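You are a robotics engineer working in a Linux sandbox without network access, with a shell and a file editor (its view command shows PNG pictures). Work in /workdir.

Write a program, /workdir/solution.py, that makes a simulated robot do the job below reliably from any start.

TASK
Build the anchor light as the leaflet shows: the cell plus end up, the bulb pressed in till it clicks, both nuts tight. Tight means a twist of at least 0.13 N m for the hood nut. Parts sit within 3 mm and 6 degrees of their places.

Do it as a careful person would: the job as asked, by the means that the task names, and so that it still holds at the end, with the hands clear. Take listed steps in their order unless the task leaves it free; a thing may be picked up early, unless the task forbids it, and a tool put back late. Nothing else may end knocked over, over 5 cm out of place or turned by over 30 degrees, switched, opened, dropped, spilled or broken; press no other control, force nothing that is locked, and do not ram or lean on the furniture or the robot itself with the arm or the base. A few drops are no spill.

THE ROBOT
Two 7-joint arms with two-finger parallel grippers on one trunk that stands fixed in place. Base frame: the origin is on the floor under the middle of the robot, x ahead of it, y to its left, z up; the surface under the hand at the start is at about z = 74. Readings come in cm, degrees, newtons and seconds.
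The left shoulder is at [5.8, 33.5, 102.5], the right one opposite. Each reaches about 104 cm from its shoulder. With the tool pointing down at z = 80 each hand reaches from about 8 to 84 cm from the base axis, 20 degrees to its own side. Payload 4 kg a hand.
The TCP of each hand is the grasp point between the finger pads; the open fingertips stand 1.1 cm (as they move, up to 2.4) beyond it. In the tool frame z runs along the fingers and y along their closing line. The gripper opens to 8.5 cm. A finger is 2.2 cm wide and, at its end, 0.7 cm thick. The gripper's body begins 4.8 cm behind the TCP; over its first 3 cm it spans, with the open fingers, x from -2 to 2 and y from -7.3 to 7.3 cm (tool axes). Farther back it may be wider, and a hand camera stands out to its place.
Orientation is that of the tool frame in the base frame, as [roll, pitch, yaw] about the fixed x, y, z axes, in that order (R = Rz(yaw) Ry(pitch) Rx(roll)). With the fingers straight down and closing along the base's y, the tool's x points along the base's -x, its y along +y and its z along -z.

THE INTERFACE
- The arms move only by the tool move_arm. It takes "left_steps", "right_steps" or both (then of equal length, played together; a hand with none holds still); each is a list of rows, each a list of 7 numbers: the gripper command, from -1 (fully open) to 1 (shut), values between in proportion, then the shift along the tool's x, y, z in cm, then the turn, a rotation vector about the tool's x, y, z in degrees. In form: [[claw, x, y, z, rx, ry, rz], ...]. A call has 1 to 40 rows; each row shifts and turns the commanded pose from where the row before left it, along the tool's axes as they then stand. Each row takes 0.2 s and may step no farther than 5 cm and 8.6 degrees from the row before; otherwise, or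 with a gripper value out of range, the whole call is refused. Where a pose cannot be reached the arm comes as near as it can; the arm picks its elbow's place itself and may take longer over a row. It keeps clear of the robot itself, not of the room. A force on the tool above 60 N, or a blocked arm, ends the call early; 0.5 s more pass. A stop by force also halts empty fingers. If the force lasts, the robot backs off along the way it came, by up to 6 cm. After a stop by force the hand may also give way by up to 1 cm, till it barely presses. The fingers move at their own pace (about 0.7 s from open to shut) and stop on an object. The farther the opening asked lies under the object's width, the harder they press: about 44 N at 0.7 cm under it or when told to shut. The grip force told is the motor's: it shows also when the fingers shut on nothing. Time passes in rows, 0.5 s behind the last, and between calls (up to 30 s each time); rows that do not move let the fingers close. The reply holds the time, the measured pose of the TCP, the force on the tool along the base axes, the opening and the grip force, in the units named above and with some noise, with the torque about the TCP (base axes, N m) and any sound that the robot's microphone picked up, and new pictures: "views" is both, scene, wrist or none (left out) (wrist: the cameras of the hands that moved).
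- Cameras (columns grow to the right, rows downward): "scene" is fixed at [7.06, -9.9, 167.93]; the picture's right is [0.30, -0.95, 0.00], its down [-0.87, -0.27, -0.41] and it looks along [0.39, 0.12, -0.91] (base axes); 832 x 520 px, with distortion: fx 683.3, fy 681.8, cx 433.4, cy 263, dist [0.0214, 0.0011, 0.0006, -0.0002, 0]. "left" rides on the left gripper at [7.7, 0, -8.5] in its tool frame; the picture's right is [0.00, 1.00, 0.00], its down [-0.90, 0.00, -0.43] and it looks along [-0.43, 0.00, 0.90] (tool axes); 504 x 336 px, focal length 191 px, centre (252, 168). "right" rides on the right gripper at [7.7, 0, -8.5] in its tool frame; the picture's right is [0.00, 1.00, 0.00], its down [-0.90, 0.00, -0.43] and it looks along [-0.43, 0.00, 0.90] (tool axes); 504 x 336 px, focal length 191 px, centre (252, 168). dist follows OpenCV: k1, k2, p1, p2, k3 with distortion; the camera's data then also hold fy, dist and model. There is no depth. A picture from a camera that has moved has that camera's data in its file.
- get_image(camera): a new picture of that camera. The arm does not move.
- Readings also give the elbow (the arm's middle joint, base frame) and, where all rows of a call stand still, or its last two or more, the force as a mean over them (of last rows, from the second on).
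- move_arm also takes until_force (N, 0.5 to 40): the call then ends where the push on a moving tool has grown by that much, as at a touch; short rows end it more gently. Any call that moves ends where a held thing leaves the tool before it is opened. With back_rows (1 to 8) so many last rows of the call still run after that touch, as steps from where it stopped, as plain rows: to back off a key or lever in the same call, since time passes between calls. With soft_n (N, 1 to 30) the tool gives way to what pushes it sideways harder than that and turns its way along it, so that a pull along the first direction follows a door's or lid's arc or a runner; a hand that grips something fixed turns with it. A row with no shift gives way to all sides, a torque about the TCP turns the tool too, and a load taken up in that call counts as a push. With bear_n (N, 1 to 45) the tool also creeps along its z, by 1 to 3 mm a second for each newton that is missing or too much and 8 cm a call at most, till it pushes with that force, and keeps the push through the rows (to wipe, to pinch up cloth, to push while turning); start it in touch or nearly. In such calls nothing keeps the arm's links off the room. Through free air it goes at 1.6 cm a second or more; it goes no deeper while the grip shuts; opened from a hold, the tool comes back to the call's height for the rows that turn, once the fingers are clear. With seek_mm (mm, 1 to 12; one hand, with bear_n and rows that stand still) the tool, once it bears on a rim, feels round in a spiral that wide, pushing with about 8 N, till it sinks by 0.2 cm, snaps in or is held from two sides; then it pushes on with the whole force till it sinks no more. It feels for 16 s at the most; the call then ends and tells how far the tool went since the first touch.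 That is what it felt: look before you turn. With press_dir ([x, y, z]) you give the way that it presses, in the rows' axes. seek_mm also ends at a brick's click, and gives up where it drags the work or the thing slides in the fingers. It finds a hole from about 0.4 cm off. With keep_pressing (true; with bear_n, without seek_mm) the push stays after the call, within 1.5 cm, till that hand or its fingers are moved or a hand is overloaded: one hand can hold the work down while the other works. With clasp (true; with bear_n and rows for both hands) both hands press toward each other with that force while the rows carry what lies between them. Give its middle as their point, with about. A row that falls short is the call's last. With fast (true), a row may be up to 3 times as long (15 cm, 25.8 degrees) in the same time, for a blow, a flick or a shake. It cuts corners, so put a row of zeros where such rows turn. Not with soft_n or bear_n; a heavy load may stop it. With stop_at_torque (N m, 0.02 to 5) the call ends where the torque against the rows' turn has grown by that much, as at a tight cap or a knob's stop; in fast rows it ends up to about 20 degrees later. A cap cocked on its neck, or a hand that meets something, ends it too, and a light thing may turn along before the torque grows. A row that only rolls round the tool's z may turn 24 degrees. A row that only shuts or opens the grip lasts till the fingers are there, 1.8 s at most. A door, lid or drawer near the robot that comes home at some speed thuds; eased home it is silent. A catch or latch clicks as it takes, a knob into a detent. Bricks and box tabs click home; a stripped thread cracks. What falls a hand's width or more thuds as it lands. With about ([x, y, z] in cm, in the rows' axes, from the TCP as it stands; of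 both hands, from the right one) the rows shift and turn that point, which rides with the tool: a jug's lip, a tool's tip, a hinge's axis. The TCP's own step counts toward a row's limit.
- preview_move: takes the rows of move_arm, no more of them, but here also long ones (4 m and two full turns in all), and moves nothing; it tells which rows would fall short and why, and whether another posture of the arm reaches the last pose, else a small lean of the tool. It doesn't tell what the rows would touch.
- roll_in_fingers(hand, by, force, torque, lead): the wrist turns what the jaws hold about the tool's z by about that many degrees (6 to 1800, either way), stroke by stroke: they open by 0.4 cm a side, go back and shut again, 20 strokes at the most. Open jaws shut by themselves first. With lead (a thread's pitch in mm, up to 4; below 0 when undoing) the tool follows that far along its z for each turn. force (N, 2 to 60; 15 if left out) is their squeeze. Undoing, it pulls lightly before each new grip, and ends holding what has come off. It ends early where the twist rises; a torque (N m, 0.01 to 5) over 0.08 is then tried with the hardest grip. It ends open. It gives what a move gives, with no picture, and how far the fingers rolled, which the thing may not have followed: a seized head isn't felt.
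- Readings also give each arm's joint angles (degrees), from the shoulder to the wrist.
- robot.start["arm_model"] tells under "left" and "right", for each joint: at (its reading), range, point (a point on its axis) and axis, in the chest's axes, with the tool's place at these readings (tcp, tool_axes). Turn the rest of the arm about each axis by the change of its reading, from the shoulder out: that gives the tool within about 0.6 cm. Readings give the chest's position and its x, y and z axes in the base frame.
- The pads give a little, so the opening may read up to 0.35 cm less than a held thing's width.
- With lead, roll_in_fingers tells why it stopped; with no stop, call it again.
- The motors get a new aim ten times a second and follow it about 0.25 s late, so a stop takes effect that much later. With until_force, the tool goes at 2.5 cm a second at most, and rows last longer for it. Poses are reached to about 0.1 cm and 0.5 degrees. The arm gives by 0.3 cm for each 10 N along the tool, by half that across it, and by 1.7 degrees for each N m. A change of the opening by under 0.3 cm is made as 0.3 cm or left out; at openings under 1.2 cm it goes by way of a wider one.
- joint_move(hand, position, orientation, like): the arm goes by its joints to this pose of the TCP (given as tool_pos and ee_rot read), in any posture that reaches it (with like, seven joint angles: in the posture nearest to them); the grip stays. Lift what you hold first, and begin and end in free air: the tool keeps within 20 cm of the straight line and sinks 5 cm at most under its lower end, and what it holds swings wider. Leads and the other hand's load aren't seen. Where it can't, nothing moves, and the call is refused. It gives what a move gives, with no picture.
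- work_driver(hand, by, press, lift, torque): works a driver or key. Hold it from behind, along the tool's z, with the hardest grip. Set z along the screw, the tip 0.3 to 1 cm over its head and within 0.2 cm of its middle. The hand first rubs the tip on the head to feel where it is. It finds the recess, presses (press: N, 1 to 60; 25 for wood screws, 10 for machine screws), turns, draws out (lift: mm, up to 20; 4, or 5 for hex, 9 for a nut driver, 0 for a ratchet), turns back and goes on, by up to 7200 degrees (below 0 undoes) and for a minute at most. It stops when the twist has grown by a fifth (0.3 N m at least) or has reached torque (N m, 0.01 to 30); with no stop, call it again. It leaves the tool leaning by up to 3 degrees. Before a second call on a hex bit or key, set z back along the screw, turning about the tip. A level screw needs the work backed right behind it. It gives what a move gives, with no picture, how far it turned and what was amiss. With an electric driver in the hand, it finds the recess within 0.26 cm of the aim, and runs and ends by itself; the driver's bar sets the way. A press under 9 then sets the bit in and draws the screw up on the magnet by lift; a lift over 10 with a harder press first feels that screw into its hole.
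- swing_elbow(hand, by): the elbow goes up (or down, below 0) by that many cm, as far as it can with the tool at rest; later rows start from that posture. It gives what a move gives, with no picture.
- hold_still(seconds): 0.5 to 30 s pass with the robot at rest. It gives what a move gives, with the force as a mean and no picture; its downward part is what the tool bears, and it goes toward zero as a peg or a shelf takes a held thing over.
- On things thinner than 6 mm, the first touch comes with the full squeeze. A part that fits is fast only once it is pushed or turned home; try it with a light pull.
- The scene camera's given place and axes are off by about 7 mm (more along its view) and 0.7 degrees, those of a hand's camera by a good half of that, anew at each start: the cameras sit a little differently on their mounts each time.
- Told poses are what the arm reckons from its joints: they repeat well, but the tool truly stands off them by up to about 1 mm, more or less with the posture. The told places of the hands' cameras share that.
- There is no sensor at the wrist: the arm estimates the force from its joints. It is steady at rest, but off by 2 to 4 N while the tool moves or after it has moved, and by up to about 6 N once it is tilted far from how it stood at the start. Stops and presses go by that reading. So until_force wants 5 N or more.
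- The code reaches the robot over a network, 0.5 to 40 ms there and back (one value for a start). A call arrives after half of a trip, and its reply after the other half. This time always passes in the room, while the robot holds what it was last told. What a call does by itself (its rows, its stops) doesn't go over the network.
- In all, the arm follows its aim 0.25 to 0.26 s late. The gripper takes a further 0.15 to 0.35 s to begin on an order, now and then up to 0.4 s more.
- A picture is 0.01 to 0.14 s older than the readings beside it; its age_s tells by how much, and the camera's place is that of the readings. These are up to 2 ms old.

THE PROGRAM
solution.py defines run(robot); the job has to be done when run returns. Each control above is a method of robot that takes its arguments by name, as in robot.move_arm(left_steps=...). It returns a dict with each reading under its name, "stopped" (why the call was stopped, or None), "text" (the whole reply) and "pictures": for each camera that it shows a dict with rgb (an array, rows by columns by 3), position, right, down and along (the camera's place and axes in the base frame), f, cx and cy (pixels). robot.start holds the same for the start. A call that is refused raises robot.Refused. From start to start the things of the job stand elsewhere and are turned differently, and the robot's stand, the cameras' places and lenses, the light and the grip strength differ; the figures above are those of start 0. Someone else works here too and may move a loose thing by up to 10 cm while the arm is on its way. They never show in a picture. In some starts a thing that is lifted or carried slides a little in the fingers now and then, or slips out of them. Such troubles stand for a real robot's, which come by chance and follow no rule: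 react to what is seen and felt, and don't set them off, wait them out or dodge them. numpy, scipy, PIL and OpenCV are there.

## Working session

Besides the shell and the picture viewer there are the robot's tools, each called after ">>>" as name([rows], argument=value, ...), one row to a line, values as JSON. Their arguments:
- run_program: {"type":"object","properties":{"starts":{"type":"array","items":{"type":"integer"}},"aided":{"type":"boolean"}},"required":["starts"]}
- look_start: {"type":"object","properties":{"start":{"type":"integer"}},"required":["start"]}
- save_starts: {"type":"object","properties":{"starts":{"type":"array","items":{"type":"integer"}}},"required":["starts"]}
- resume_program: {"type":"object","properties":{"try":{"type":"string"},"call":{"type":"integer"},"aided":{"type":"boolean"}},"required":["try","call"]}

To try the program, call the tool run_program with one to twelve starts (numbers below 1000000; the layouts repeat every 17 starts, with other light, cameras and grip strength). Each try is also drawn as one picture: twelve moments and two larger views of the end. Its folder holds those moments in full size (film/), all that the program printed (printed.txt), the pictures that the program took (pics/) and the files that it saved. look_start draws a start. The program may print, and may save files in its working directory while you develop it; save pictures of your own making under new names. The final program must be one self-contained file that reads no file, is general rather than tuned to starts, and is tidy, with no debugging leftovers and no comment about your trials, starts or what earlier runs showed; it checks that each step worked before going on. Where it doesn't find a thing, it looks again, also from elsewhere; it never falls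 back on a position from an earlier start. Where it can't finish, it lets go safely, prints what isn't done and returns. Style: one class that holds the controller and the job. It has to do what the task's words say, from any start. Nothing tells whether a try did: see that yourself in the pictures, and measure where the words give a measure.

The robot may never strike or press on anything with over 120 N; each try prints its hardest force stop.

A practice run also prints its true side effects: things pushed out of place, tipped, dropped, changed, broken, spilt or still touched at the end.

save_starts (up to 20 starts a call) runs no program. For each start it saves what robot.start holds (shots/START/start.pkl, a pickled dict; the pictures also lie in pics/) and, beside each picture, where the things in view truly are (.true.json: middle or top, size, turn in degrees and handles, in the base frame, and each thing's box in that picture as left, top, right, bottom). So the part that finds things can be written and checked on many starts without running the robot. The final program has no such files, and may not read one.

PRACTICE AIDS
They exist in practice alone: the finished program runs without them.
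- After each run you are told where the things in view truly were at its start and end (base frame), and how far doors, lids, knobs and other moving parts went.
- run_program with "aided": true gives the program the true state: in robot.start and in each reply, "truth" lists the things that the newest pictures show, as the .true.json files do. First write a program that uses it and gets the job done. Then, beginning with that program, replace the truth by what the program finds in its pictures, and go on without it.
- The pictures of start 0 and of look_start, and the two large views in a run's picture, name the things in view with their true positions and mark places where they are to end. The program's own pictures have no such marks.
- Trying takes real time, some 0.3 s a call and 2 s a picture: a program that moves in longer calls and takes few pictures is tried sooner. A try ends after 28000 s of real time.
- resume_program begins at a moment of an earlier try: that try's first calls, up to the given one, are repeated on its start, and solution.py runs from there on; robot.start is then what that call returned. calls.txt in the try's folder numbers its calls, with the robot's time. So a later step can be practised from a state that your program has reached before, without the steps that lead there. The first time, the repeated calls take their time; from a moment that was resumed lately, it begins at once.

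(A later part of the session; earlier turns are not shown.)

View /tmp/g.png

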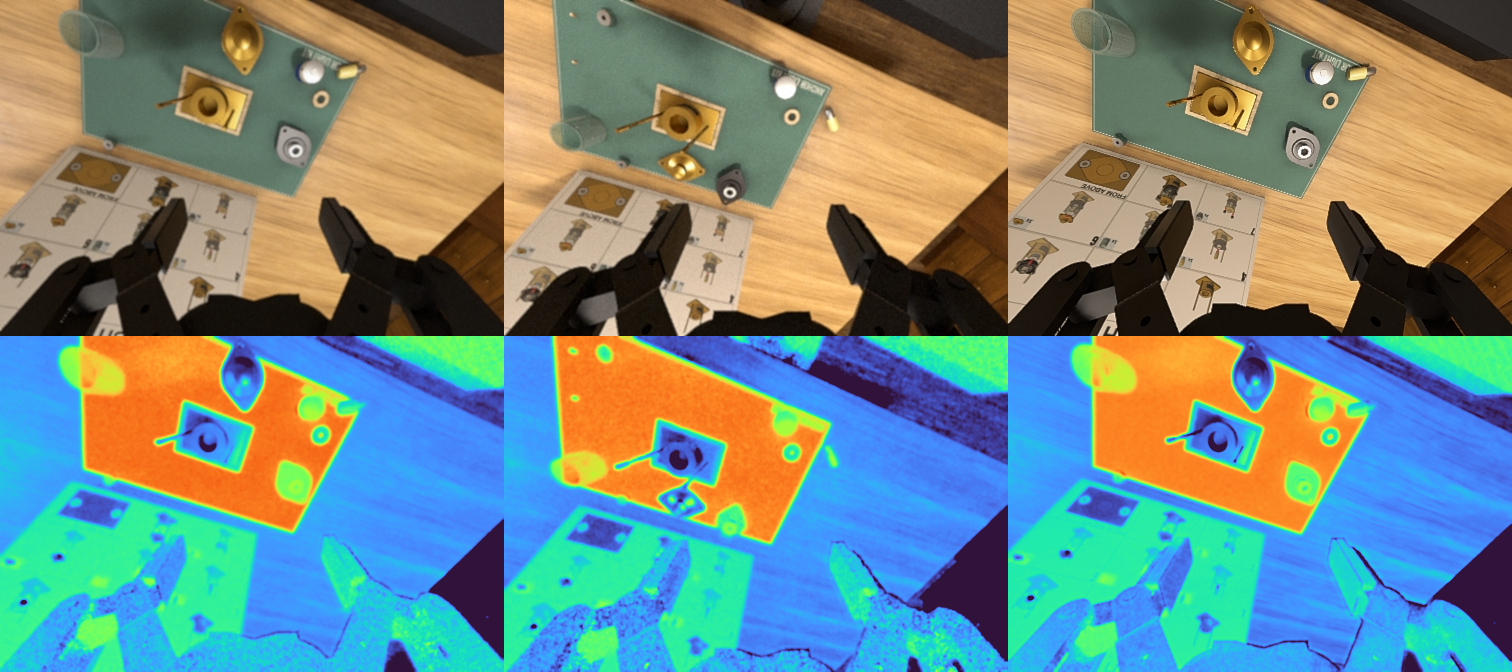

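```bash
cd /workdir && ls src dev && grep -n "def find_board" -A60 src/d_calib.py && cat /tmp/fb2.py
```

```text
dev:
base.py
cal0.py
cal1.py
collect.py
dat.py
e1.py
e2.py
e3.py
e4.py
e5.py
e6.py
e7.py
e8.py
e9.py
evalclose.py
evalmoved.py
evalplan.py
evalsurvey.py
geo0.py
lg.sh
mk.sh
mont.py
off.py
state.py
tail.py

src:
a_head.py
b1_models.py
b2_image.py
c_motion.py
d_calib.py
e_find.py
f_locate.py
g_plan.py
h_job.py
38:    def find_board(self, view):
39-        """The board's rough pose from the greenest part of a picture, or None."""
40-        xs, ys, steps = np.arange(10, 100, 0.5), np.arange(-60, 60, 0.5), np.arange(-30, 30.1, 0.5)
41-        cells, offsets = box(xs, ys, (BOARD_Z,)), box(steps, steps, (0,))
42-        red, green, _ = sample(cv2.GaussianBlur(view.rgb, (0, 0), 1), self.pixels(view, cells)).T
43-        seen, greenness = self.in_sight(view, cells), np.log((green + 8) / (red + 8))
44-        votes = np.where(greenness > np.percentile(greenness[seen], 93) - 0.1, 1, -1) * seen
45-        best = 0.4, None
46-        for yaw in range(-20, 21, 2):
47-            mask = (abs(carry(yawed(-yaw), offsets)[:, :2]) <= BOARD_HALF).all(1)
48-            match = cv2.filter2D(np.float32(votes).reshape(len(xs), -1), -1,
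49-                                 np.float32(mask / mask.sum()).reshape(len(steps), -1),
50-                                 borderType=cv2.BORDER_CONSTANT)
51-            if match.max() > best[0]:
52-                best = match.max(), pose(cells[match.argmax()], (0, 0, yaw))
53-        return best[1]
54-
55-    def calibrate(self, hand, views):
56-        """Fits the board's pose and the camera's place on the hand to the board's white line."""
57-        edge, told, rough = np.linspace(-0.97, 0.97, 70), self.mount[hand], self.board
58-        line = np.vstack([box(edge, (-1, 1), (0,)), box((-1, 1), edge, (0,))]) * (*LINE_HALF, 0)
59-        steps = np.repeat([[1, 0, 0], [0, 1, 0]], 2 * len(edge), axis=0)
60-
61-        def misses(values):
62-            self.mount[hand] = told @ pose(values[:3], values[3:6])
63-            self.board = rough @ pose((*values[6:8], 0), (0, 0, values[8]))
64-            return np.concatenate(
65-                [((self.pixels(view, carry(self.board, points)) - pixels) * normals).sum(1)
66-                 for view, points, pixels, normals in found] + [values[:6]])
67-
68-        values = np.zeros(9)
69-        for reach in (10, 7, 4, 3, 2, 2):
70-            found, points = [], carry(self.board, line)
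71-            for view in views:
72-                pixels, normals, _ = self.across(view, points, steps @ self.board[:3, :3].T)
73-                offsets, strength = bright_line(view.rgb[..., 2], pixels, normals, reach)
74-                good = self.in_sight(view, points) & (strength > 8)
75-                found.append((view, line[good], (pixels + normals * offsets[:, None])[good],
76-                              normals[good]))
77-            values = least_squares(misses, values, loss='cauchy', f_scale=reach / 7).x
78-            errors = abs(misses(values))
79-        if len(errors) < 200 or np.median(errors) > 0.5:
80-            self.mount[hand], self.board = told, rough
81-            raise RuntimeError(f'the {hand} camera does not make out the line round the board')
82-        field = carry(self.board, box(*[np.linspace(-0.9, 0.9, 20)] * 2, (0,)) * (*BOARD_HALF, 0))
83-        self.green[hand] = np.median(np.vstack(
84-            [sample(view.rgb, self.pixels(view, field))[self.in_sight(view, field)]
85-             for view in views]), axis=0)
86-
exec(open('/workdir/dev/off.py').read())
import json,glob,re
from multiprocessing import Pool
cv2.setNumThreads(1)
class R: pass
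def one(f):
    run=os.path.dirname(os.path.dirname(f)); s=int(run.split('start')[1])
    j=json.load(open(f[:-3]+'json')); rgb=cv2.imread(f)[...,::-1].astype(np.float32)
    T=json.load(open(f'/workdir/shots/{s%17}/pics/000_scene.true.json'))['things']+json.load(open(f'/workdir/shots/{s%17}/pics/000_right.true.json'))['things']+json.load(open(f'/workdir/shots/{s%17}/pics/000_left.true.json'))['things']
    c=[t for t in T if t['name'].endswith('kit board')][0]['centre']
    r=R(); r.start=pickle.load(open('/workdir/shots/0/start.pkl','rb')); b=AnchorLightBuilder(r)
    cam=np.eye(4); cam[:3]=np.array([j[k] for k in('right','down','along','position')]).T
    out=[]
    for gain in ((1,1,1),(1.2,1,.85),(.82,1,1.2),(.6,.6,.6),(1.5,1.5,1.5)):
        v=Record(hand='left',tool=cam@inverse(b.mount['left']),gap=8.5,f=j['f'],centre=np.array([251.5,167.5]),rgb=np.clip(rgb*np.float32(gain),0,255),maps=None)
        p=b.find_board(v)
        out.append('NONE' if p is None else f'{length(p[:2,3]-c[:2]):.1f}/{heading(p[:,0]):.0f}')
    return f'{s} {os.path.basename(f)} '+' '.join(out)
fs=[sorted(glob.glob(d+'/pics/*_left.png'))[1] for d in sorted(glob.glob('/workdir/runs/02[0-5]_*')+glob.glob('/workdir/runs/032_*'))]+sorted(glob.glob('/workdir/runs/032_start110/pics/*_left.png'))[2:5]
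with Pool(2) as P:
    for r in P.imap(one,fs): print(r)
```

```bash
cd /workdir && cat src/f_locate.py && wc -l src/*
```

```text
    def survey(self, spread):
        """Pictures of the whole work area from both hands, whose cameras it calibrates as well."""
        views = []
        if self.board is None:
            self.seek_board()
        for hand, side in SIDE.items():
            self.opening[hand], own = FULL_GAP, []
            for x, y, yaw in ((-6, 5, 10), (-3, 21, 25), (-3, 17, 100), (2, 14, 180), (-3, 8, 250)):
                place = carry(self.board, (x, y * side * spread, 23))
                tool = pose(place, (0, 0, yaw * side)) @ DOWN
                if self.reachable(hand, tool):
                    self.travel(hand, tool)
                    own.append(self.look(hand))
            if hand not in self.green:
                self.calibrate(hand, own)
            views += own
        return views

    def seek_board(self):
        """Looks from high over the table, at one place after another, till the board is seen."""
        for hand, (x, y) in product(SIDE, ((42, 8), (36, -4), (48, 16), (50, 0))):
            self.make_way(hand)
            tool = pose((x, y * SIDE[hand], 105), (0, 0, 20 * SIDE[hand])) @ DOWN
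            self.move(hand, tool, tool)
            self.board = self.find_board(self.look(hand))
            if self.board is not None:
                return
        raise RuntimeError('the board is not to be seen')

    def take_stock(self):
        """Finds the board, the base and the parts; returns the parts in the leaflet's order."""
        for spread in SPREADS:
            try:
                views = self.survey(spread)
            except RuntimeError as trouble:
                print(f'Trouble: {trouble}.')
                continue
            self.light = [Record(name='base', pose=self.board @ yawed(90))]
            self.things = [Record(name='fixtures', pose=self.board), *self.light]
            if self.settle(self.light[0], views) > LIKELY:
                parts = [Record(name=name, pose=None) for name in ORDER]
                for part in sorted(parts, key=lambda part: -RADII[part.name]):
                    self.discover(part, views)
                return parts
        raise LookupError('the base is not to be found in its nest on the board')

    def discover(self, part, views):
        """Looks for a part all over a survey; it stays unknown if no place is likely."""
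        self.things, part.pose = self.others(part), self.board
        if self.search(part, views, self.board[:2, 3], 48) > LIKELY - 0.04:
            self.things.append(part)
        else:
            part.pose = None

    def inspect(self, part):
        """Takes close pictures of a part's last known place from two directions."""
        place, obstacles, options, views = centre(part), self.obstacles(), [], []
        for hand, yaw, height in product(SIDE, range(0, 271, 30), (14, 19, 24)):
            over = pose((*place[:2], BOARD_Z + height), (0, 0, yaw * SIDE[hand]))
            view = Record(hand=hand, tool=over @ pose((1.5, 0, 0)) @ DOWN, gap=FULL_GAP)
            eye, points, blocked = self.camera(view)[:3, 3], place + ring(1, 0, corners=8), 0.0
            for frame, shape in self.screens(view, self.others(part)):
                back = inverse(frame)
                blocked += hidden(carry(back, points), carry(back, eye), shape).mean()
            options.append((strain(hand, view.tool) + 4 * blocked + 0.15 * height, view))
        for cost, view in sorted(options, key=lambda option: option[0]):
            if (cost < np.inf and len(views) < 2
                    and all(seen.tool[:3, 0] @ view.tool[:3, 0] < 0.3 for seen in views)
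                    and self.room(hand_shape(FULL_GAP), [view.tool], obstacles).min() > 1.5
                    and self.reachable(view.hand, view.tool)):
                self.opening[view.hand] = FULL_GAP
                self.travel(view.hand, view.tool)
                views.append(self.look(view.hand))
        return views

    def locate(self, part):
        """Finds where a loose part is now, close by its last place or else anywhere."""
        for spread in (*SPREADS, None):
            for _ in range(2 if part.pose is not None else 0):
                views, last = self.inspect(part), centre(part)
                likeness = self.search(part, views, last, 13)
                if likeness > LIKELY and length(centre(part) - last) < 3:
                    self.keep_track(views, part)
                    return
            if spread:
                views = self.survey(spread)
                self.keep_track(views, part)
                self.discover(part, views)
        raise LookupError(f'the {part.name} is not to be found')

    def keep_track(self, views, known):
        """Follows the other loose parts, where the views show that they have been moved."""
        for part in self.others(known):
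            if part.name in PARTS and not any(part is seated for seated in self.light):
                last, middle = part.pose, centre(part)
                near = [view for view in views if length(view.tool[:3, 3] - middle) < 27
                        and self.in_sight(view, middle[None], self.others(part))[0]]
                if (near and self.likeness(part, near)[0] < PLAUSIBLE
                        and self.search(part, views, middle, 13) < LIKELY + 0.05):
                    part.pose = last
  125 src/a_head.py
  234 src/b1_models.py
  109 src/b2_image.py
  161 src/c_motion.py
   86 src/d_calib.py
  168 src/e_find.py
  101 src/f_locate.py
   93 src/g_plan.py
  266 src/h_job.py
 1343 total
```

```bash
cd /workdir && cat src/a_head.py src/b1_models.py
```

```text
"""Builds the anchor light in the leaflet's order: cell, deck, bulb, lens, hood, two nuts.

Lengths are in cm and angles in degrees. A pose is a 4x4 matrix in the robot's base frame.
Every thing has a shape, made of convex solids, in a frame of its own: the origin lies in the
middle of its foot and z points to the end that is up in the finished light. The same shapes
serve to find the things in the hand cameras' pictures and to keep the hands clear of them.
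"""
from functools import lru_cache, partial
from itertools import product
from types import SimpleNamespace as Record

import cv2
import numpy as np
from scipy.optimize import least_squares
from scipy.spatial import ConvexHull
from scipy.spatial.transform import Rotation


# ---------------------------------------------------------------------------------- geometry

def pose(place=(0, 0, 0), turn=(0, 0, 0)):
    """The pose at a place, turned by a rotation vector."""
    result = np.eye(4)
    result[:3, :3] = Rotation.from_rotvec(turn, degrees=True).as_matrix()
    result[:3, 3] = place
    return result


def yawed(angle):
    return pose(turn=(0, 0, angle))


def pitched(angle):
    return pose(turn=(0, angle, 0))


def shifted(frame, x=0.0, y=0.0, z=0.0):
    """The pose moved along the base's axes."""
    result = frame.copy()
    result[:3, 3] += x, y, z
    return result


def turn_of(frame):
    return Rotation.from_matrix(frame[:3, :3]).as_rotvec(degrees=True)


def carry(frame, points):
    """Points given in a frame, in the coordinates in which that frame is given."""
    return np.asarray(points) @ frame[:3, :3].T + frame[:3, 3]


def heading(vector):
    return np.degrees(np.arctan2(vector[1], vector[0]))


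def wrap(angle):
    return (angle + 180) % 360 - 180


def unit(vectors):
    return vectors / np.maximum(np.linalg.norm(vectors, axis=-1, keepdims=True), 1e-9)


inverse, length = np.linalg.inv, np.linalg.norm
DOWN = pitched(180)


def ring(radius, z, x=0.0, y=0.0, corners=32):
    angles = np.arange(corners) * 2 * np.pi / corners
    return np.c_[x + radius * np.cos(angles), y + radius * np.sin(angles), np.full(corners, z)]


def solid(paint, *outlines):
    """The convex hull of some points: its planes, and points along its edges and over its faces.

    Each of these points comes with its edge's direction and the normals of the two faces there.
    """
    hull = ConvexHull(np.vstack(outlines))
    normals, samples = hull.equations[:, :3], []
    for face, corner in product(range(len(normals)), range(3)):
        other = hull.neighbors[face, corner]
        if face < other:
            a, b = hull.points[np.delete(hull.simplices[face], corner)]
            count = int(np.ceil(length(b - a) / 0.4))
            samples += [[a + (b - a) * (i + 0.5) / count, (b - a) / count, normals[face],
                         normals[other]] for i in range(count)]
    points, steps, left, right = np.array(samples).transpose(1, 0, 2)
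    corners, middle = hull.points[hull.vertices], (hull.min_bound + hull.max_bound) / 2
    return Record(paint=paint, planes=np.unique(hull.equations.round(4), axis=0), corners=corners,
                  middle=middle, radius=length(corners - middle, axis=1).max(), points=points,
                  steps=steps, left=left, right=right, crease=(left * right).sum(1) < 0.6)


def lathe(paint, *profile, x=0.0, y=0.0):
    """A round solid from (radius, height) pairs."""
    corners = 32 if max(radius for radius, _ in profile) > 0.6 else 16
    return solid(paint, *[ring(radius, z, x, y, corners) for radius, z in profile])


def box(x, y, z):
    return np.array(list(product(x, y, z)), float)


def flange(paint, radius, ear, heights):
    """The plate of the deck or hood: a disc drawn out to an ear at each rod."""
    return solid(paint, *[ring(r, z, x) for z in heights
                          for r, x in ((radius, 0), (ear, ROD), (ear, -ROD))])


def hole(radius, z, x=0.0):
    return lathe('hole', (radius, z), (radius, z + 0.01), x=x)


def distance(piece, points):
    """About how near some points come to a solid; below zero if one is inside."""
    return (points @ piece.planes[:, :3].T + piece.planes[:, 3]).max(1).min()


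def cloud(shape):
    """Points over a shape's surface, thinned to about one every half centimetre."""
    points = np.vstack([piece.points for piece in shape])
    return points[np.unique((points / 0.45).round(), axis=0, return_index=True)[1]]


# --------------------------------------------------------------------------- the kit, the robot

TABLE_Z, BOARD_Z = 74.0, 74.9

# In the board's frame, whose origin is the middle of its top and whose x points from the robot.
BOARD_HALF = np.array([15.0, 24.0])
LINE_HALF = np.array([14.59, 23.57])                # the white line round it
LETTERS, LETTERS_HALF = (-13.7, 18.0), (1.2, 6.0)   # the print inside that line
TABLE_FRONT = -31.0                                 # no part lies nearer to the robot than this
LEAFLET_FOOT, LEAFLET_SLOPE, LEAFLET_TOP = 17.4, 0.55, 101.0    # it leans back behind the board

ROD = 4.1       # from the light's axis to each rod
SHAPES = {
    'fixtures': [solid('wood', box((-4.37, 4.37), (-6.5, 6.5), (0, 0.45))),
                 lathe('wood', (1.55, 0), (1.55, 0.8), x=-7.4, y=19.0),
                 *[lathe('wood', (0.3, 0), (0.3, 0.8), x=x, y=-20.4) for x in (-3.2, -10.1)]],
    'base': [solid('brass', box((-5.58, 5.58), (-3.55, 3.55), (0, 0.5))),
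             lathe('brass', (2.97, 0.5), (2.97, 5.0)), hole(1.7, 5.0),
             *[lathe('brass', (0.3, 0.5), (0.3, 14.95), x=x) for x in (-ROD, ROD)]],
    'cell': [lathe('blue', (1.64, 0), (1.64, 4.2)), lathe('pale', (1.64, 4.2), (1.64, 5.95)),
             lathe('pale', (0.45, 5.95), (0.45, 6.1))],
    'deck': [lathe('dark', (3.0, 0), (3.0, 1.9)), flange('dark', 3.45, 0.9, (1.9, 2.2)),
             lathe('dark', (2.3, 2.2), (2.2, 2.65)), lathe('pale', (1.24, 2.65), (1.24, 4.0)),
             hole(0.72, 4.0), hole(0.38, 2.2, -ROD), hole(0.38, 2.2, ROD)],
    'bulb': [lathe('pale', (0.7, 0), (0.7, 1.76)),
             lathe('yellow', (0.94, 1.76), (0.94, 3.95), (0.8, 4.35), (0.5, 4.6), (0.1, 4.7))],
    'lens': [lathe('glass', (2.76, 0), (2.76, 6.2)), lathe('bore', (2.33, -0.01), (2.33, 0)),
             lathe('bore', (2.33, 6.2), (2.33, 6.21))],
    'hood': [lathe('brass', (2.3, 0), (2.3, 0.6)), flange('brass', 3.47, 0.9, (0.6, 0.95)),
             lathe('brass', (2.78, 1.0), (1.1, 2.0)),
             lathe('brass', (1.45, 2.8), (1.45, 3.35), (0.9, 3.6)),
             hole(0.38, 0.95, -ROD), hole(0.38, 0.95, ROD)],
    'nut': [lathe('pale', (0.65, 0), (0.65, 0.75)), lathe('pale', (1.02, 0.75), (1.02, 2.0)),
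            hole(0.3, -0.01), hole(0.3, 2.0)],
}
CLOUDS = {name: cloud(shape) for name, shape in SHAPES.items()}
HEIGHTS = {name: max(piece.corners[:, 2].max() for piece in SHAPES[name]) for name in SHAPES}
RADII = {'cell': 1.7, 'deck': 3.4, 'bulb': 1.1, 'lens': 2.8, 'hood': 3.4, 'nut': 1.0}
EARED = 'deck', 'hood'

# How far a thing may move and turn, along and about x, y and z, when it is fitted to pictures.
LEVEL, LEANING = (2, 2, 0.03, 0.2, 0.2, 30), (2, 2, 0.1, 3, 3, 30)
NESTED, IN_HAND = (0.2, 0.2, 0.01, 0.05, 0.05, 0.15), (0.03, 0.01, 0.1, 0.1, 0.5, 0.5)

# Colours as means and spreads of (blueness, tint, log brightness), in a picture that is balanced
# so that the board has the colour BOARD_RGB.
BOARD_RGB = np.array([100, 122, 102], np.float32)
PAINTS = {
    'board': ((-0.16, -0.26, 4.8), (0.03, 0.03, 0.25)),
    'wood': ((-0.45, 0.08, 5.05), (0.08, 0.035, 0.3)),
    'blue': ((0.42, -0.16, 4.0), (0.14, 0.08, 0.35)),
    'brass': ((-0.85, -0.04, 4.7), (0.25, 0.07, 0.45)),
    'yellow': ((-0.6, -0.15, 5.1), (0.12, 0.05, 0.35)),
    'dark': ((-0.11, 0.03, 4.1), (0.05, 0.05, 0.4)),
    'pale': ((-0.15, 0.02, 5.0), (0.1, 0.05, 0.4)),
    'glass': ((-0.17, -0.12, 4.85), (0.07, 0.07, 0.17)),
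    'bore': ((-0.17, -0.12, 4.85), (0.07, 0.07, 0.17)),
    'hole': ((-0.12, 0.02, 3.5), (0.15, 0.1, 0.5)),
}

# For each part: the paint that marks it and the height of that paint's middle when it rests; the
# tilts at which it can rest; its width where it is held and how far under that the jaws aim; the
# heights on it of the fingertips when it is taken from its top and of the grip when it is taken
# from its side; how high its foot is over the board once it is seated, how much higher it is
# where it first meets the light, and how near its full depth it has to go to count as seated.
PARTS = {
    'cell': Record(paint='blue', level=2.0, tilts=(0, 90, 180), width=3.3, squeeze=1.5,
                   tips=4.8, side=4.2, seat=0.5, entry=4.5, margin=1.0),
    'deck': Record(paint='dark', level=2.0, tilts=(0,), width=2.4, squeeze=1.5,
                   tips=2.75, side=None, seat=5.0, entry=8.1, margin=0.8),
    'bulb': Record(paint='yellow', level=1.0, tilts=(0, 90), width=1.9, squeeze=0.3,
                   tips=2.5, side=3.3, seat=7.3, entry=1.7, margin=0.8),
    'lens': Record(paint='glass', level=3.0, tilts=(0, 90), width=5.5, squeeze=0.4,
                   tips=4.45, side=4.2, seat=7.2, entry=4.7, margin=0.27),
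    'hood': Record(paint='brass', level=1.3, tilts=(0,), width=2.9, squeeze=1.5,
                   tips=2.35, side=None, seat=12.9, entry=1.5, margin=0.3),
    'nut': Record(paint='pale', level=1.7, tilts=(0, 90, 180), width=2.0, squeeze=0.75,
                  tips=0.9, side=1.7, seat=14.4, entry=0.6, margin=0.3),
}
ORDER = 'cell', 'deck', 'bulb', 'lens', 'hood', 'nut', 'nut'
LIKELY = 0.42           # the least likeness at which a thing that is sought counts as found
PLAUSIBLE = 0.3         # the least at which it counts as being where it is expected
SPREADS = 1.0, 1.5, 0.6     # how far to the sides the hands go in a first survey and in later ones
ROOMY = 1.8             # more room than this round the hand is no gain
STROKE = 90             # how far a nut is turned with one grip
FLAT = 45               # from one of its flats to the next
PITCH = 0.1             # how far it sinks in a turn
AJAR = 2.75             # the opening at which the fingers pass round it and miss the hood's knob
TWIST = 0.27            # N m; a nut is tight from 0.13 on, and the reading is noisy

SIDE = {'left': 1, 'right': -1}
FULL_GAP = 8.51
SHOULDER = np.array([5.8, 33.5, 102.5])         # the left one
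UPPER_ARM, FOREARM, WRIST = 42.1, 31.4, 31.0    # the last from the wrist's bend to the TCP
ELBOW_UP = [-40, 20, -25, 80, 10, 80, 95]       # joint angles of either arm at rest


def centre(thing):
    return carry(thing.pose, (0, 0, HEIGHTS[thing.name] / 2))


def tilt_of(thing):
    return np.degrees(np.arccos(np.clip(thing.pose[2, 2], -1, 1)))


def overlap(thing, other):
    """How deep one thing would reach into another."""
    points = np.vstack([CLOUDS[thing.name], [piece.middle for piece in SHAPES[thing.name]]])
    points = carry(inverse(other.pose) @ thing.pose, points)
    return -min(distance(piece, points) for piece in SHAPES[other.name])


def is_round(name, frame):
    """Whether a thing in some pose looks the same from all sides."""
    return name not in ('base', *EARED) and abs(frame[2, 2]) > 0.7


def directions(name, tilt):
    """The yaws at which to try a part's shape on a picture."""
    if tilt == 90:
        return range(0, 360, 24)
    return range(0, 180, 12) if name in EARED else (0,)


def stances(name, frames):
    """The poses of a part that look like the given ones and keep y, the line to grip on, level."""
    return [frame @ yawed(spin) for frame in frames
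            for spin in range(0, 360, 10 if is_round(name, frame) else 180)]


def holds(name):
    """The ways to hold a part: the tool's pose in its frame, the width between the pads, and
    whether it can be seated so. A slant of 0 comes from its top, 90 from its side."""
    facts, top = PARTS[name], HEIGHTS[name]

    def hold(height, slant=0, depth=0.0, aside=0.0, roll=0, width=facts.width, spin=0):
        tool = (pose((0, 0, height), (0, 0, spin)) @ pitched(slant) @ yawed(roll) @ DOWN
                @ pose((-aside, 0, depth - fingertip(width))))
        seats = slant == 0 or name == 'bulb' and not roll
        return Record(tool=tool, width=round(width, 1), seats=seats)

    if name in EARED:
        return ([hold(facts.tips, spin=spin) for spin in range(0, 180, 10)]
                + [hold(facts.tips + 0.4, slant, spin=spin)
                   for slant, spin in product((-20, 20), range(0, 180, 30))])
    result, radius = [hold(facts.tips)], min(facts.width / 2, 1.7)
    for sign in (1, -1):
        result += [hold(facts.side, sign * slant, radius - 0.5, sign * 0.45)
                   for slant in (20, 35, 45, 55, 70)]
        result += [hold(top * share, sign * 90, radius / 2) for share in (0.26, 0.45, 0.65, 0.9)]
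        if 180 in facts.tilts:      # from its foot
            result += [hold(top / 2, sign * slant, radius - 0.9) for slant in (125, 135, 145)]
        if radius < 1.2:            # by its ends
            result += [hold(top / 2, sign * 90, radius / 2, aside, roll, top)
                       for aside, roll in product((-0.9, -0.5, 0.5, 0.9), (90, 270))]
    return result


def cost_of(plan):
    return plan.start.cost + plan.end.cost


def claw(opening):
    """The gripper's command for an opening."""
    return float(np.clip(1 - 2 * opening / FULL_GAP, -1, 1))


def row(opening, change=np.eye(4)):
    """A row of move_arm that makes a change of pose."""
    return [claw(opening), *change[:3, 3].tolist(), *turn_of(change).tolist()]


def fingertip(gap):
    """How far the fingertips stand beyond the TCP at an opening."""
    return np.interp(gap, (2.0, 4.2, 5.6, 7.0, FULL_GAP), (2.35, 2.2, 1.95, 1.6, 1.1))


@lru_cache(maxsize=None)
def hand_shape(gap):
    """The hand and wrist in the tool frame; the fingers and their links come first."""
    tip, pad = fingertip(gap), gap / 2
    finger = [box((-1.1, 1.1), (pad, pad + 0.7), (tip,)),
              box((-1.1, 1.1), (pad, pad + 1.5), (tip - 0.9, tip - 3.75))]
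    link = [box((-1.4, 1.4), (pad, pad + 2.0), (tip - 3.75,)),
            box((-2, 2), (pad - 0.3, pad + 3.2), (tip - 5.3,)),
            box((-2, 2), (0.5, max(6.4, pad + 3)), (-7,)), box((-2, 2), (0, 4.5), (-10,))]
    pieces = [np.vstack(piece) * (1, side, 1) for piece in (finger, link) for side in (1, -1)]
    pieces += [np.vstack([ring(3.8, z, corners=12) for z in (-7.8, -15)]),
               np.vstack([ring(4.9, z, corners=12) for z in (-15, -36)]),
               box((-6, 10.3), (-1.9, 1.9), (-12, -7.8)), box((0, 8), (-4.5, 4.5), (-21, -14))]
    return [solid('finger' if i < 2 else 'hand', piece) for i, piece in enumerate(pieces)]


def swing_twist(hand, tool):
    """A tool's lean (a rotation vector) and its yaw, counted so that the wrist never winds up."""
    axis = np.cross((0, 0, -1), tool[:3, 2])
    swing = unit(axis) * np.degrees(np.arctan2(length(axis), -tool[2, 2]))
    middle = 130 * SIDE[hand]
    return np.r_[swing, middle + wrap(heading((pose(turn=-swing) @ tool @ DOWN)[:, 0]) - middle)]


def between(hand, start, end, step, turn):
    """The poses after start up to end, at most so many cm and degrees apart."""
    a, b = swing_twist(hand, start), swing_twist(hand, end)
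    way = end[:3, 3] - start[:3, 3]
    count = max(1, int(np.ceil(max(length(way) / step,
                                   (length((b - a)[:3]) + abs(b - a)[3]) / turn))))
    poses = []
    for share in np.arange(1, count + 1) / count:
        angles = a + (b - a) * share
        poses.append(pose(start[:3, 3] + way * share, angles[:3]) @ yawed(angles[3]) @ DOWN)
    return poses


def strain(hand, tool):
    """How awkward a pose is for an arm with its elbow up; infinite where it is out of reach."""
    shoulder = SHOULDER * (1, SIDE[hand], 1)
    wrist = carry(tool, (0, 0, -WRIST))
    reach = length(wrist - shoulder)
    if not 25 < reach < UPPER_ARM + FOREARM - 0.7:
        return np.inf
    along = (wrist - shoulder) / reach
    up = unit(np.array([0, 0, 1]) - along * along[2])
    out = 0.95 * up + 0.31 * SIDE[hand] * np.cross(up, along)
    near = (UPPER_ARM ** 2 - FOREARM ** 2 + reach ** 2) / (2 * reach)
    elbow = shoulder + along * near + out * np.sqrt(UPPER_ARM ** 2 - near ** 2)
    forearm = unit(wrist - elbow) @ tool[:3, :3]
    bend, roll = np.degrees(np.arccos(forearm[2])), heading(forearm)
    twist = swing_twist(hand, tool)[3] - 130 * SIDE[hand]
    if bend > 112 or abs(roll) > 150 or abs(twist) > 145:
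        return np.inf
    return ((reach - 48) / 20) ** 2 + ((bend - 60) / 45) ** 4 + (roll ** 4 + twist ** 4) / 130 ** 4
```

```bash
cd /workdir && cat src/b2_image.py src/c_motion.py && sed -n 1,37p src/d_calib.py
```

```text
# ---------------------------------------------------------------------------------- pictures

def sample(image, pixels):
    """An image's values at an array of (column, row) positions."""
    flat = np.asarray(pixels, np.float32).reshape(-1, 2)
    padded = np.resize(flat, (len(flat) // 1024 + 1, 1024, 2))
    values = cv2.remap(image, padded, None, cv2.INTER_LINEAR, borderMode=cv2.BORDER_REPLICATE)
    return values.reshape(-1, *image.shape[2:])[:len(flat)].reshape(*pixels.shape[:-1],
                                                                   *image.shape[2:])


def hidden(points, eye, shape):
    """Which points an eye cannot see because a solid of the shape lies between."""
    result = np.zeros(len(points), bool)
    rays = unit(points - eye)
    for piece in shape:
        way = piece.middle - eye
        near = (rays @ way) ** 2 > way @ way - piece.radius ** 2
        if piece.paint not in ('hole', 'bore') and near.any():
            outside = points[near] @ piece.planes[:, :3].T + piece.planes[:, 3] + 0.04
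            rate = (eye - points[near]) @ piece.planes[:, :3].T
            share = -outside / np.where(rate == 0, 1e-9, rate)
            result[near] |= (np.where(rate < 0, share, 0).max(1, initial=0)
                             < np.where(rate >= 0, share, 1).min(1, initial=1))
    return result


def bright_line(image, pixels, normals, reach):
    """How far along each normal a thin bright line lies, and how much brighter it is."""
    offsets = np.arange(-reach - 2, reach + 2.1, 0.25)
    places = pixels[:, None] + normals[:, None] * offsets[:, None]
    profile = sample(cv2.GaussianBlur(image, (0, 0), 0.7), places)
    ridge = profile[:, 8:-8] - np.maximum(profile[:, :-16], profile[:, 16:])
    weights = np.maximum(ridge - 0.3 * ridge.max(1, keepdims=True), 0) + 1e-9
    weights *= abs(offsets[8:-8] - offsets[8:-8][ridge.argmax(1), None]) < 1.5
    return weights @ offsets[8:-8] / weights.sum(1), ridge.max(1)


def grain_of(dx, dy, blur):
    """The direction of a picture's slopes at each pixel, as a vector at twice their angle."""
    xx, yy, xy = (cv2.GaussianBlur(np.atleast_3d(a * b).sum(2), (0, 0), blur)
                  for a, b in ((dx, dx), (dy, dy), (dx, dy)))
    return np.dstack([xx - yy, 2 * xy]) / (xx + yy + 0.015 ** 2)[..., None]


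def agreement(grain, pixels, normals):
    """How well the grain at some pixels agrees with lines that have these normals (-1 to 1)."""
    doubled = np.c_[normals[:, 0] ** 2 - normals[:, 1] ** 2, 2 * normals.prod(1)]
    return (sample(grain, pixels) * doubled).sum(-1)


def picture_maps(rgb, balance):
    """What the fits need of a picture: its slopes, its coarse and fine grain, and its paints."""
    detail, kernel = np.log(rgb.mean(2) + 20), np.float32([[-0.5, 0.5], [-0.5, 0.5]])
    detail -= cv2.GaussianBlur(detail, (0, 0), 1.0)
    fine = grain_of(cv2.filter2D(detail, -1, kernel), cv2.filter2D(detail, -1, kernel.T), 1.2)
    rgb = cv2.GaussianBlur(rgb, (0, 0), 0.7)
    clipped, burnt = rgb[..., 0] > 247, (rgb > (247, 247, 195)).all(2)
    red, green, blue = cv2.split(rgb * balance)
    grey = (red + green + blue) / 3
    layers = np.dstack([0.7 * grey, 1.2 * (red - green), 0.8 * (green - blue)])
    scale = 8 * (cv2.GaussianBlur(grey, (0, 0), 4) + 20)[..., None]
    dx, dy = (cv2.Sobel(layers, -1, *order) / scale for order in ((1, 0), (0, 1)))
    red, green, blue = (np.log(layer + 8) for layer in (red, green, blue))
    colour = np.dstack([blue - green, red - green + 0.4 * (blue - green), green])
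    density = {}
    for paint, (mean, spread) in PAINTS.items():
        errors = (colour - mean) / spread
        errors[clipped, 1] = errors[clipped, 1].clip(0)     # it may be redder than it looks
        density[paint] = np.exp(-0.5 * (errors ** 2).sum(2)) / np.prod(spread)
    density['yellow'][burnt] = density['pale'][burnt] = 100
    ground = density['board'] + density['wood']
    paints = {paint: np.float32(own / (own + ground + 20)) for paint, own in density.items()}
    paints['none'] = np.float32(ground / (ground + 20))
    return Record(dx=dx, dy=dy, grain=grain_of(dx, dy, 0.8), fine=fine, paints=paints)


def nearest_edge(maps, pixels, normals, reach):
    """How far along each normal the nearest strong edge lies, and how clear it is (0 to 1)."""
    offsets = np.linspace(-2.5, 2.5, 21) * reach
    places = pixels[:, None] + normals[:, None] * offsets[:, None]
    dx, dy = sample(maps.dx, places), sample(maps.dy, places)
    nx, ny = normals.T[..., None, None]
    square, along = ((dx * nx + dy * ny) ** 2).sum(2), ((dx * ny - dy * nx) ** 2).sum(2)
    weights = np.maximum(square - along, 0) * np.exp(-0.5 * (offsets / reach) ** 2) + 1e-12
    peak = weights.max(1)
    return weights @ offsets / weights.sum(1), np.sqrt(peak / (peak + 0.03 ** 2))


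def features(name, eye):
    """What an eye sees of a shape: points along its edges with their steps, and painted points.

    The points of the paint 'none' lie just outside its outline.
    """
    shape, edges, faces, around = SHAPES[name], [], [], []
    for piece in shape:
        sight = eye - piece.points
        left, right = (sight * piece.left).sum(1), (sight * piece.right).sum(1)
        outline = left * right < 0
        edges.append(np.hstack([piece.points, piece.steps])[outline | piece.crease & (left > 0)])
        face = piece.points[~piece.crease & (left > 0.3 * length(eye))][::7]
        faces.append((piece.paint, face[~hidden(face, eye, shape)]))
        around.append((piece.points + 0.35 * unit(piece.left + piece.right))[outline][::3])
    edges, around = np.vstack(edges), np.vstack(around)
    edges = edges[(length(edges[:, 3:], axis=1) > 0.05) & ~hidden(edges[:, :3], eye, shape)]
    faces.append(('none', around[~hidden(2 * around - eye, eye, shape)]))
    return edges[:, :3], edges[:, 3:], faces


class AnchorLightBuilder:
    """Holds the robot's controls, what is known of the things on the table, and the job."""

    def __init__(self, robot):
        self.robot = robot
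        self.readings = dict(robot.start)
        self.opening = {hand: self.gap(hand) for hand in SIDE}
        self.mount = {}
        for hand in SIDE:
            picture, camera = robot.start['pictures'][hand], np.eye(4)
            camera[:3] = np.array([picture[k] for k in ('right', 'down', 'along', 'position')]).T
            self.mount[hand] = inverse(self.tool(hand)) @ camera
        self.green = {}         # the board's colour in each camera, to balance its pictures by
        self.board = None       # the pose of the middle of the board's top
        self.things = []        # the board's fixtures, the base and the parts
        self.light = []         # the base and the parts that are seated on it
        self.held = None        # the part in the fingers
        self.snapped = False    # whether the part in work has been heard to click

    # ------------------------------------------------------------------------------ the arms

    def call(self, control, **arguments):
        """Works one of the robot's controls and notes its readings and what it has heard."""
        try:
            reply = getattr(self.robot, control)(**arguments)
        except self.robot.Refused as refusal:
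            raise RuntimeError(f'{control} was refused: {refusal}') from refusal
        self.readings.update(reply)
        self.snapped |= 'heard: snap' in reply['text']
        return reply

    def tool(self, hand):
        turn = Rotation.from_euler('xyz', self.readings[hand + '_ee_rot'], degrees=True)
        return pose(self.readings[hand + '_tool_pos'], turn.as_rotvec(degrees=True))

    def gap(self, hand):
        return self.readings[hand + '_finger_gap']

    def rows(self, hand, path, step, turn):
        """The rows of move_arm that lead from the tool's pose through the poses of a path."""
        rows, last = [], self.tool(hand)
        for end in path:
            for tool in between(hand, last, end, step, turn):
                rows.append(row(self.opening[hand], inverse(last) @ tool))
                last = tool
        return rows

    def move(self, hand, *path, step=3.5, turn=8.0, **options):
        """Moves through some poses. Only a touch that the options ask for may end it early."""
        rows = self.rows(hand, path, step, turn)
        for first in range(0, len(rows), 40):
            reply = self.call('move_arm', **{hand + '_steps': rows[first:first + 40]}, **options)
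            if reply['stopped']:
                break
        if reply['stopped'] and not (options and 'asked' in reply['stopped']):
            raise RuntimeError(f'the {hand} arm stopped: {reply["stopped"]}')
        return reply

    def grip(self, hand, opening):
        self.opening[hand] = opening
        self.move(hand, self.tool(hand))

    def lower(self, hand, end, step, force):
        """Goes down to a pose or to a touch; returns how far above the pose the tool ends."""
        self.move(hand, end, step=step, until_force=force)
        return self.tool(hand)[2, 3] - end[2, 3]

    def lift(self, hand, height):
        self.move(hand, shifted(self.tool(hand), z=height), step=1.2)

    def reachable(self, hand, *path):
        """Whether an arm can follow a path once the other one is out of the way."""
        self.make_way(hand)
        rows = self.rows(hand, path, 25, 35)
        try:
            reply = self.robot.preview_move(**{hand + '_steps': rows})
        except self.robot.Refused:
            return False
        return 'every row is in reach' in reply['text']

    def ground(self, points):
        """The height of the board or table under some points."""
        on_board = (abs(carry(inverse(self.board), points)[..., :2]) < BOARD_HALF).all(-1)
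        return np.where(on_board, BOARD_Z, TABLE_Z)

    def obstacles(self, *ignored):
        """Points on everything that stands up from the board or table."""
        edge = np.linspace(-1, 1, 81)
        rim = np.vstack([box(edge, (-1, 1), (0,)), box((-1, 1), edge, (0,))]) * (*BOARD_HALF, 0)
        return np.vstack([carry(self.board, rim)]
                         + [carry(thing.pose, CLOUDS[thing.name]) for thing in self.things
                            if not any(thing is other for other in (self.held, *ignored))])

    def room(self, shape, tools, obstacles):
        """How near each piece of a shape comes, at some poses, to obstacles, ground or leaflet.

        It counts up to ROOMY. A finger's height is well known, so that counts threefold.
        """
        rooms = np.full(len(shape), ROOMY)
        for tool in tools:
            points = carry(inverse(tool), obstacles)
            for i, piece in enumerate(shape):
                corners = carry(tool, piece.corners)
                behind = carry(inverse(self.board), corners)[:, 0] - LEAFLET_FOOT
                leaflet = np.maximum(LEAFLET_SLOPE * (corners[:, 2] - TABLE_Z) - behind,
                                     corners[:, 2].min() - LEAFLET_TOP).min()
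                height = (corners[:, 2] - self.ground(corners)).min()
                near = points[((points > piece.corners.min(0) - rooms[i])
                               & (points < piece.corners.max(0) + rooms[i])).all(1)]
                rooms[i] = min(rooms[i], leaflet, height * (3 if piece.paint == 'finger' else 1),
                               distance(piece, near) if len(near) else ROOMY)
                if rooms[i] <= 0:
                    return rooms
        return rooms

    def outline(self, hand):
        """The hand as it is now, with what it holds."""
        shape = hand_shape(round(self.gap(hand), 1))
        if self.held is not None:
            shape = shape + [solid('load', carry(self.held.in_hand, CLOUDS[self.held.name][::3]))]
        return shape

    def route(self, hand, end):
        """The lowest poses over the tool and over an end between which the way is clear."""
        shape, obstacles = self.outline(hand), self.obstacles()
        corners = np.vstack([piece.corners for piece in shape])
        for height in (7.5, 10.5, 13.5, 16, 18, 21, 24, 28):
            ends = [shifted(tool, z=max(0, BOARD_Z + height - carry(tool, corners)[:, 2].min()))
                    for tool in (self.tool(hand), end)]
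            if self.room(shape, between(hand, *ends, 1.5, 6), obstacles).min() > 1.5:
                break
        return ends

    def travel(self, hand, end):
        """Goes to a pose by a safe way, with the other arm out of the way."""
        self.make_way(hand)
        up, over = self.route(hand, end)
        self.move(hand, up, over, over)
        if length(self.tool(hand)[:3, 3] - over[:3, 3]) > 1.0:
            raise RuntimeError(f'the {hand} arm falls short of its aim')
        if over[2, 3] > end[2, 3] and self.lower(hand, end, 0.5, 12) > 0.5:
            raise RuntimeError(f'the {hand} hand met something on its way down')

    def make_way(self, hand):
        self.park('right' if hand == 'left' else 'left')

    def park(self, hand):
        """Takes an arm to its own side, high over the table, with its elbow up."""
        rest = pose((40, 48 * SIDE[hand], 108), (0, 0, 90 * SIDE[hand])) @ DOWN
        if length(self.tool(hand)[:3, 3] - rest[:3, 3]) < 2:
            return
        if self.board is None:
            here = self.tool(hand)
            self.move(hand, shifted(here, x=min(0, 42 - here[0, 3]), z=110 - here[2, 3]))
        else:
            self.move(hand, *self.route(hand, rest), rest)
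        if self.board is None or self.readings[hand + '_elbow'][2] < 130:
            angles = Rotation.from_matrix(rest[:3, :3]).as_euler('xyz', degrees=True)
            self.call('joint_move', hand=hand, position=rest[:3, 3].tolist(),
                      orientation=angles.tolist(), like=ELBOW_UP)

    # --------------------------------------------------------------------------- the cameras

    def look(self, hand):
        """A picture from a hand's camera, with the hand at rest."""
        self.call('hold_still', seconds=0.5)
        picture = self.robot.get_image(camera=hand)['pictures'][hand]
        return Record(hand=hand, tool=self.tool(hand), gap=self.gap(hand), f=picture['f'],
                      centre=np.array([picture['cx'], picture['cy']]) - 0.5,
                      rgb=picture['rgb'].astype(np.float32), maps=None)

    def camera(self, view):
        return view.tool @ self.mount[view.hand]

    def pixels(self, view, points):
        seen = carry(inverse(self.camera(view)), points)
        return seen[..., :2] / np.maximum(seen[..., 2:], 0.01) * view.f + view.centre

    def across(self, view, points, steps):
        """Where an edge's points lie in a picture, its normals there and its steps' lengths."""
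        pixels = self.pixels(view, points)
        along = (self.pixels(view, points + 0.01 * steps) - pixels) * 100
        return pixels, unit(along)[..., ::-1] * (1, -1), length(along, axis=-1)

    def screens(self, view, things):
        """The poses and shapes of the fingers and of some things, as they may block a view."""
        return ([(view.tool, hand_shape(round(view.gap, 1))[:5])]
                + [(thing.pose, SHAPES[thing.name]) for thing in things])

    def in_sight(self, view, points, things=()):
        """Which points are in the picture and hidden neither by the fingers nor by some things."""
        pixels, eye = self.pixels(view, points), self.camera(view)[:3, 3]
        seen = ((pixels > 3) & (pixels < np.array(view.rgb.shape[1::-1]) - 4)).all(-1)
        for frame, shape in self.screens(view, things):
            back = inverse(frame)
            seen[seen] = ~hidden(carry(back, points[seen]), carry(back, eye), shape)
        return seen
```

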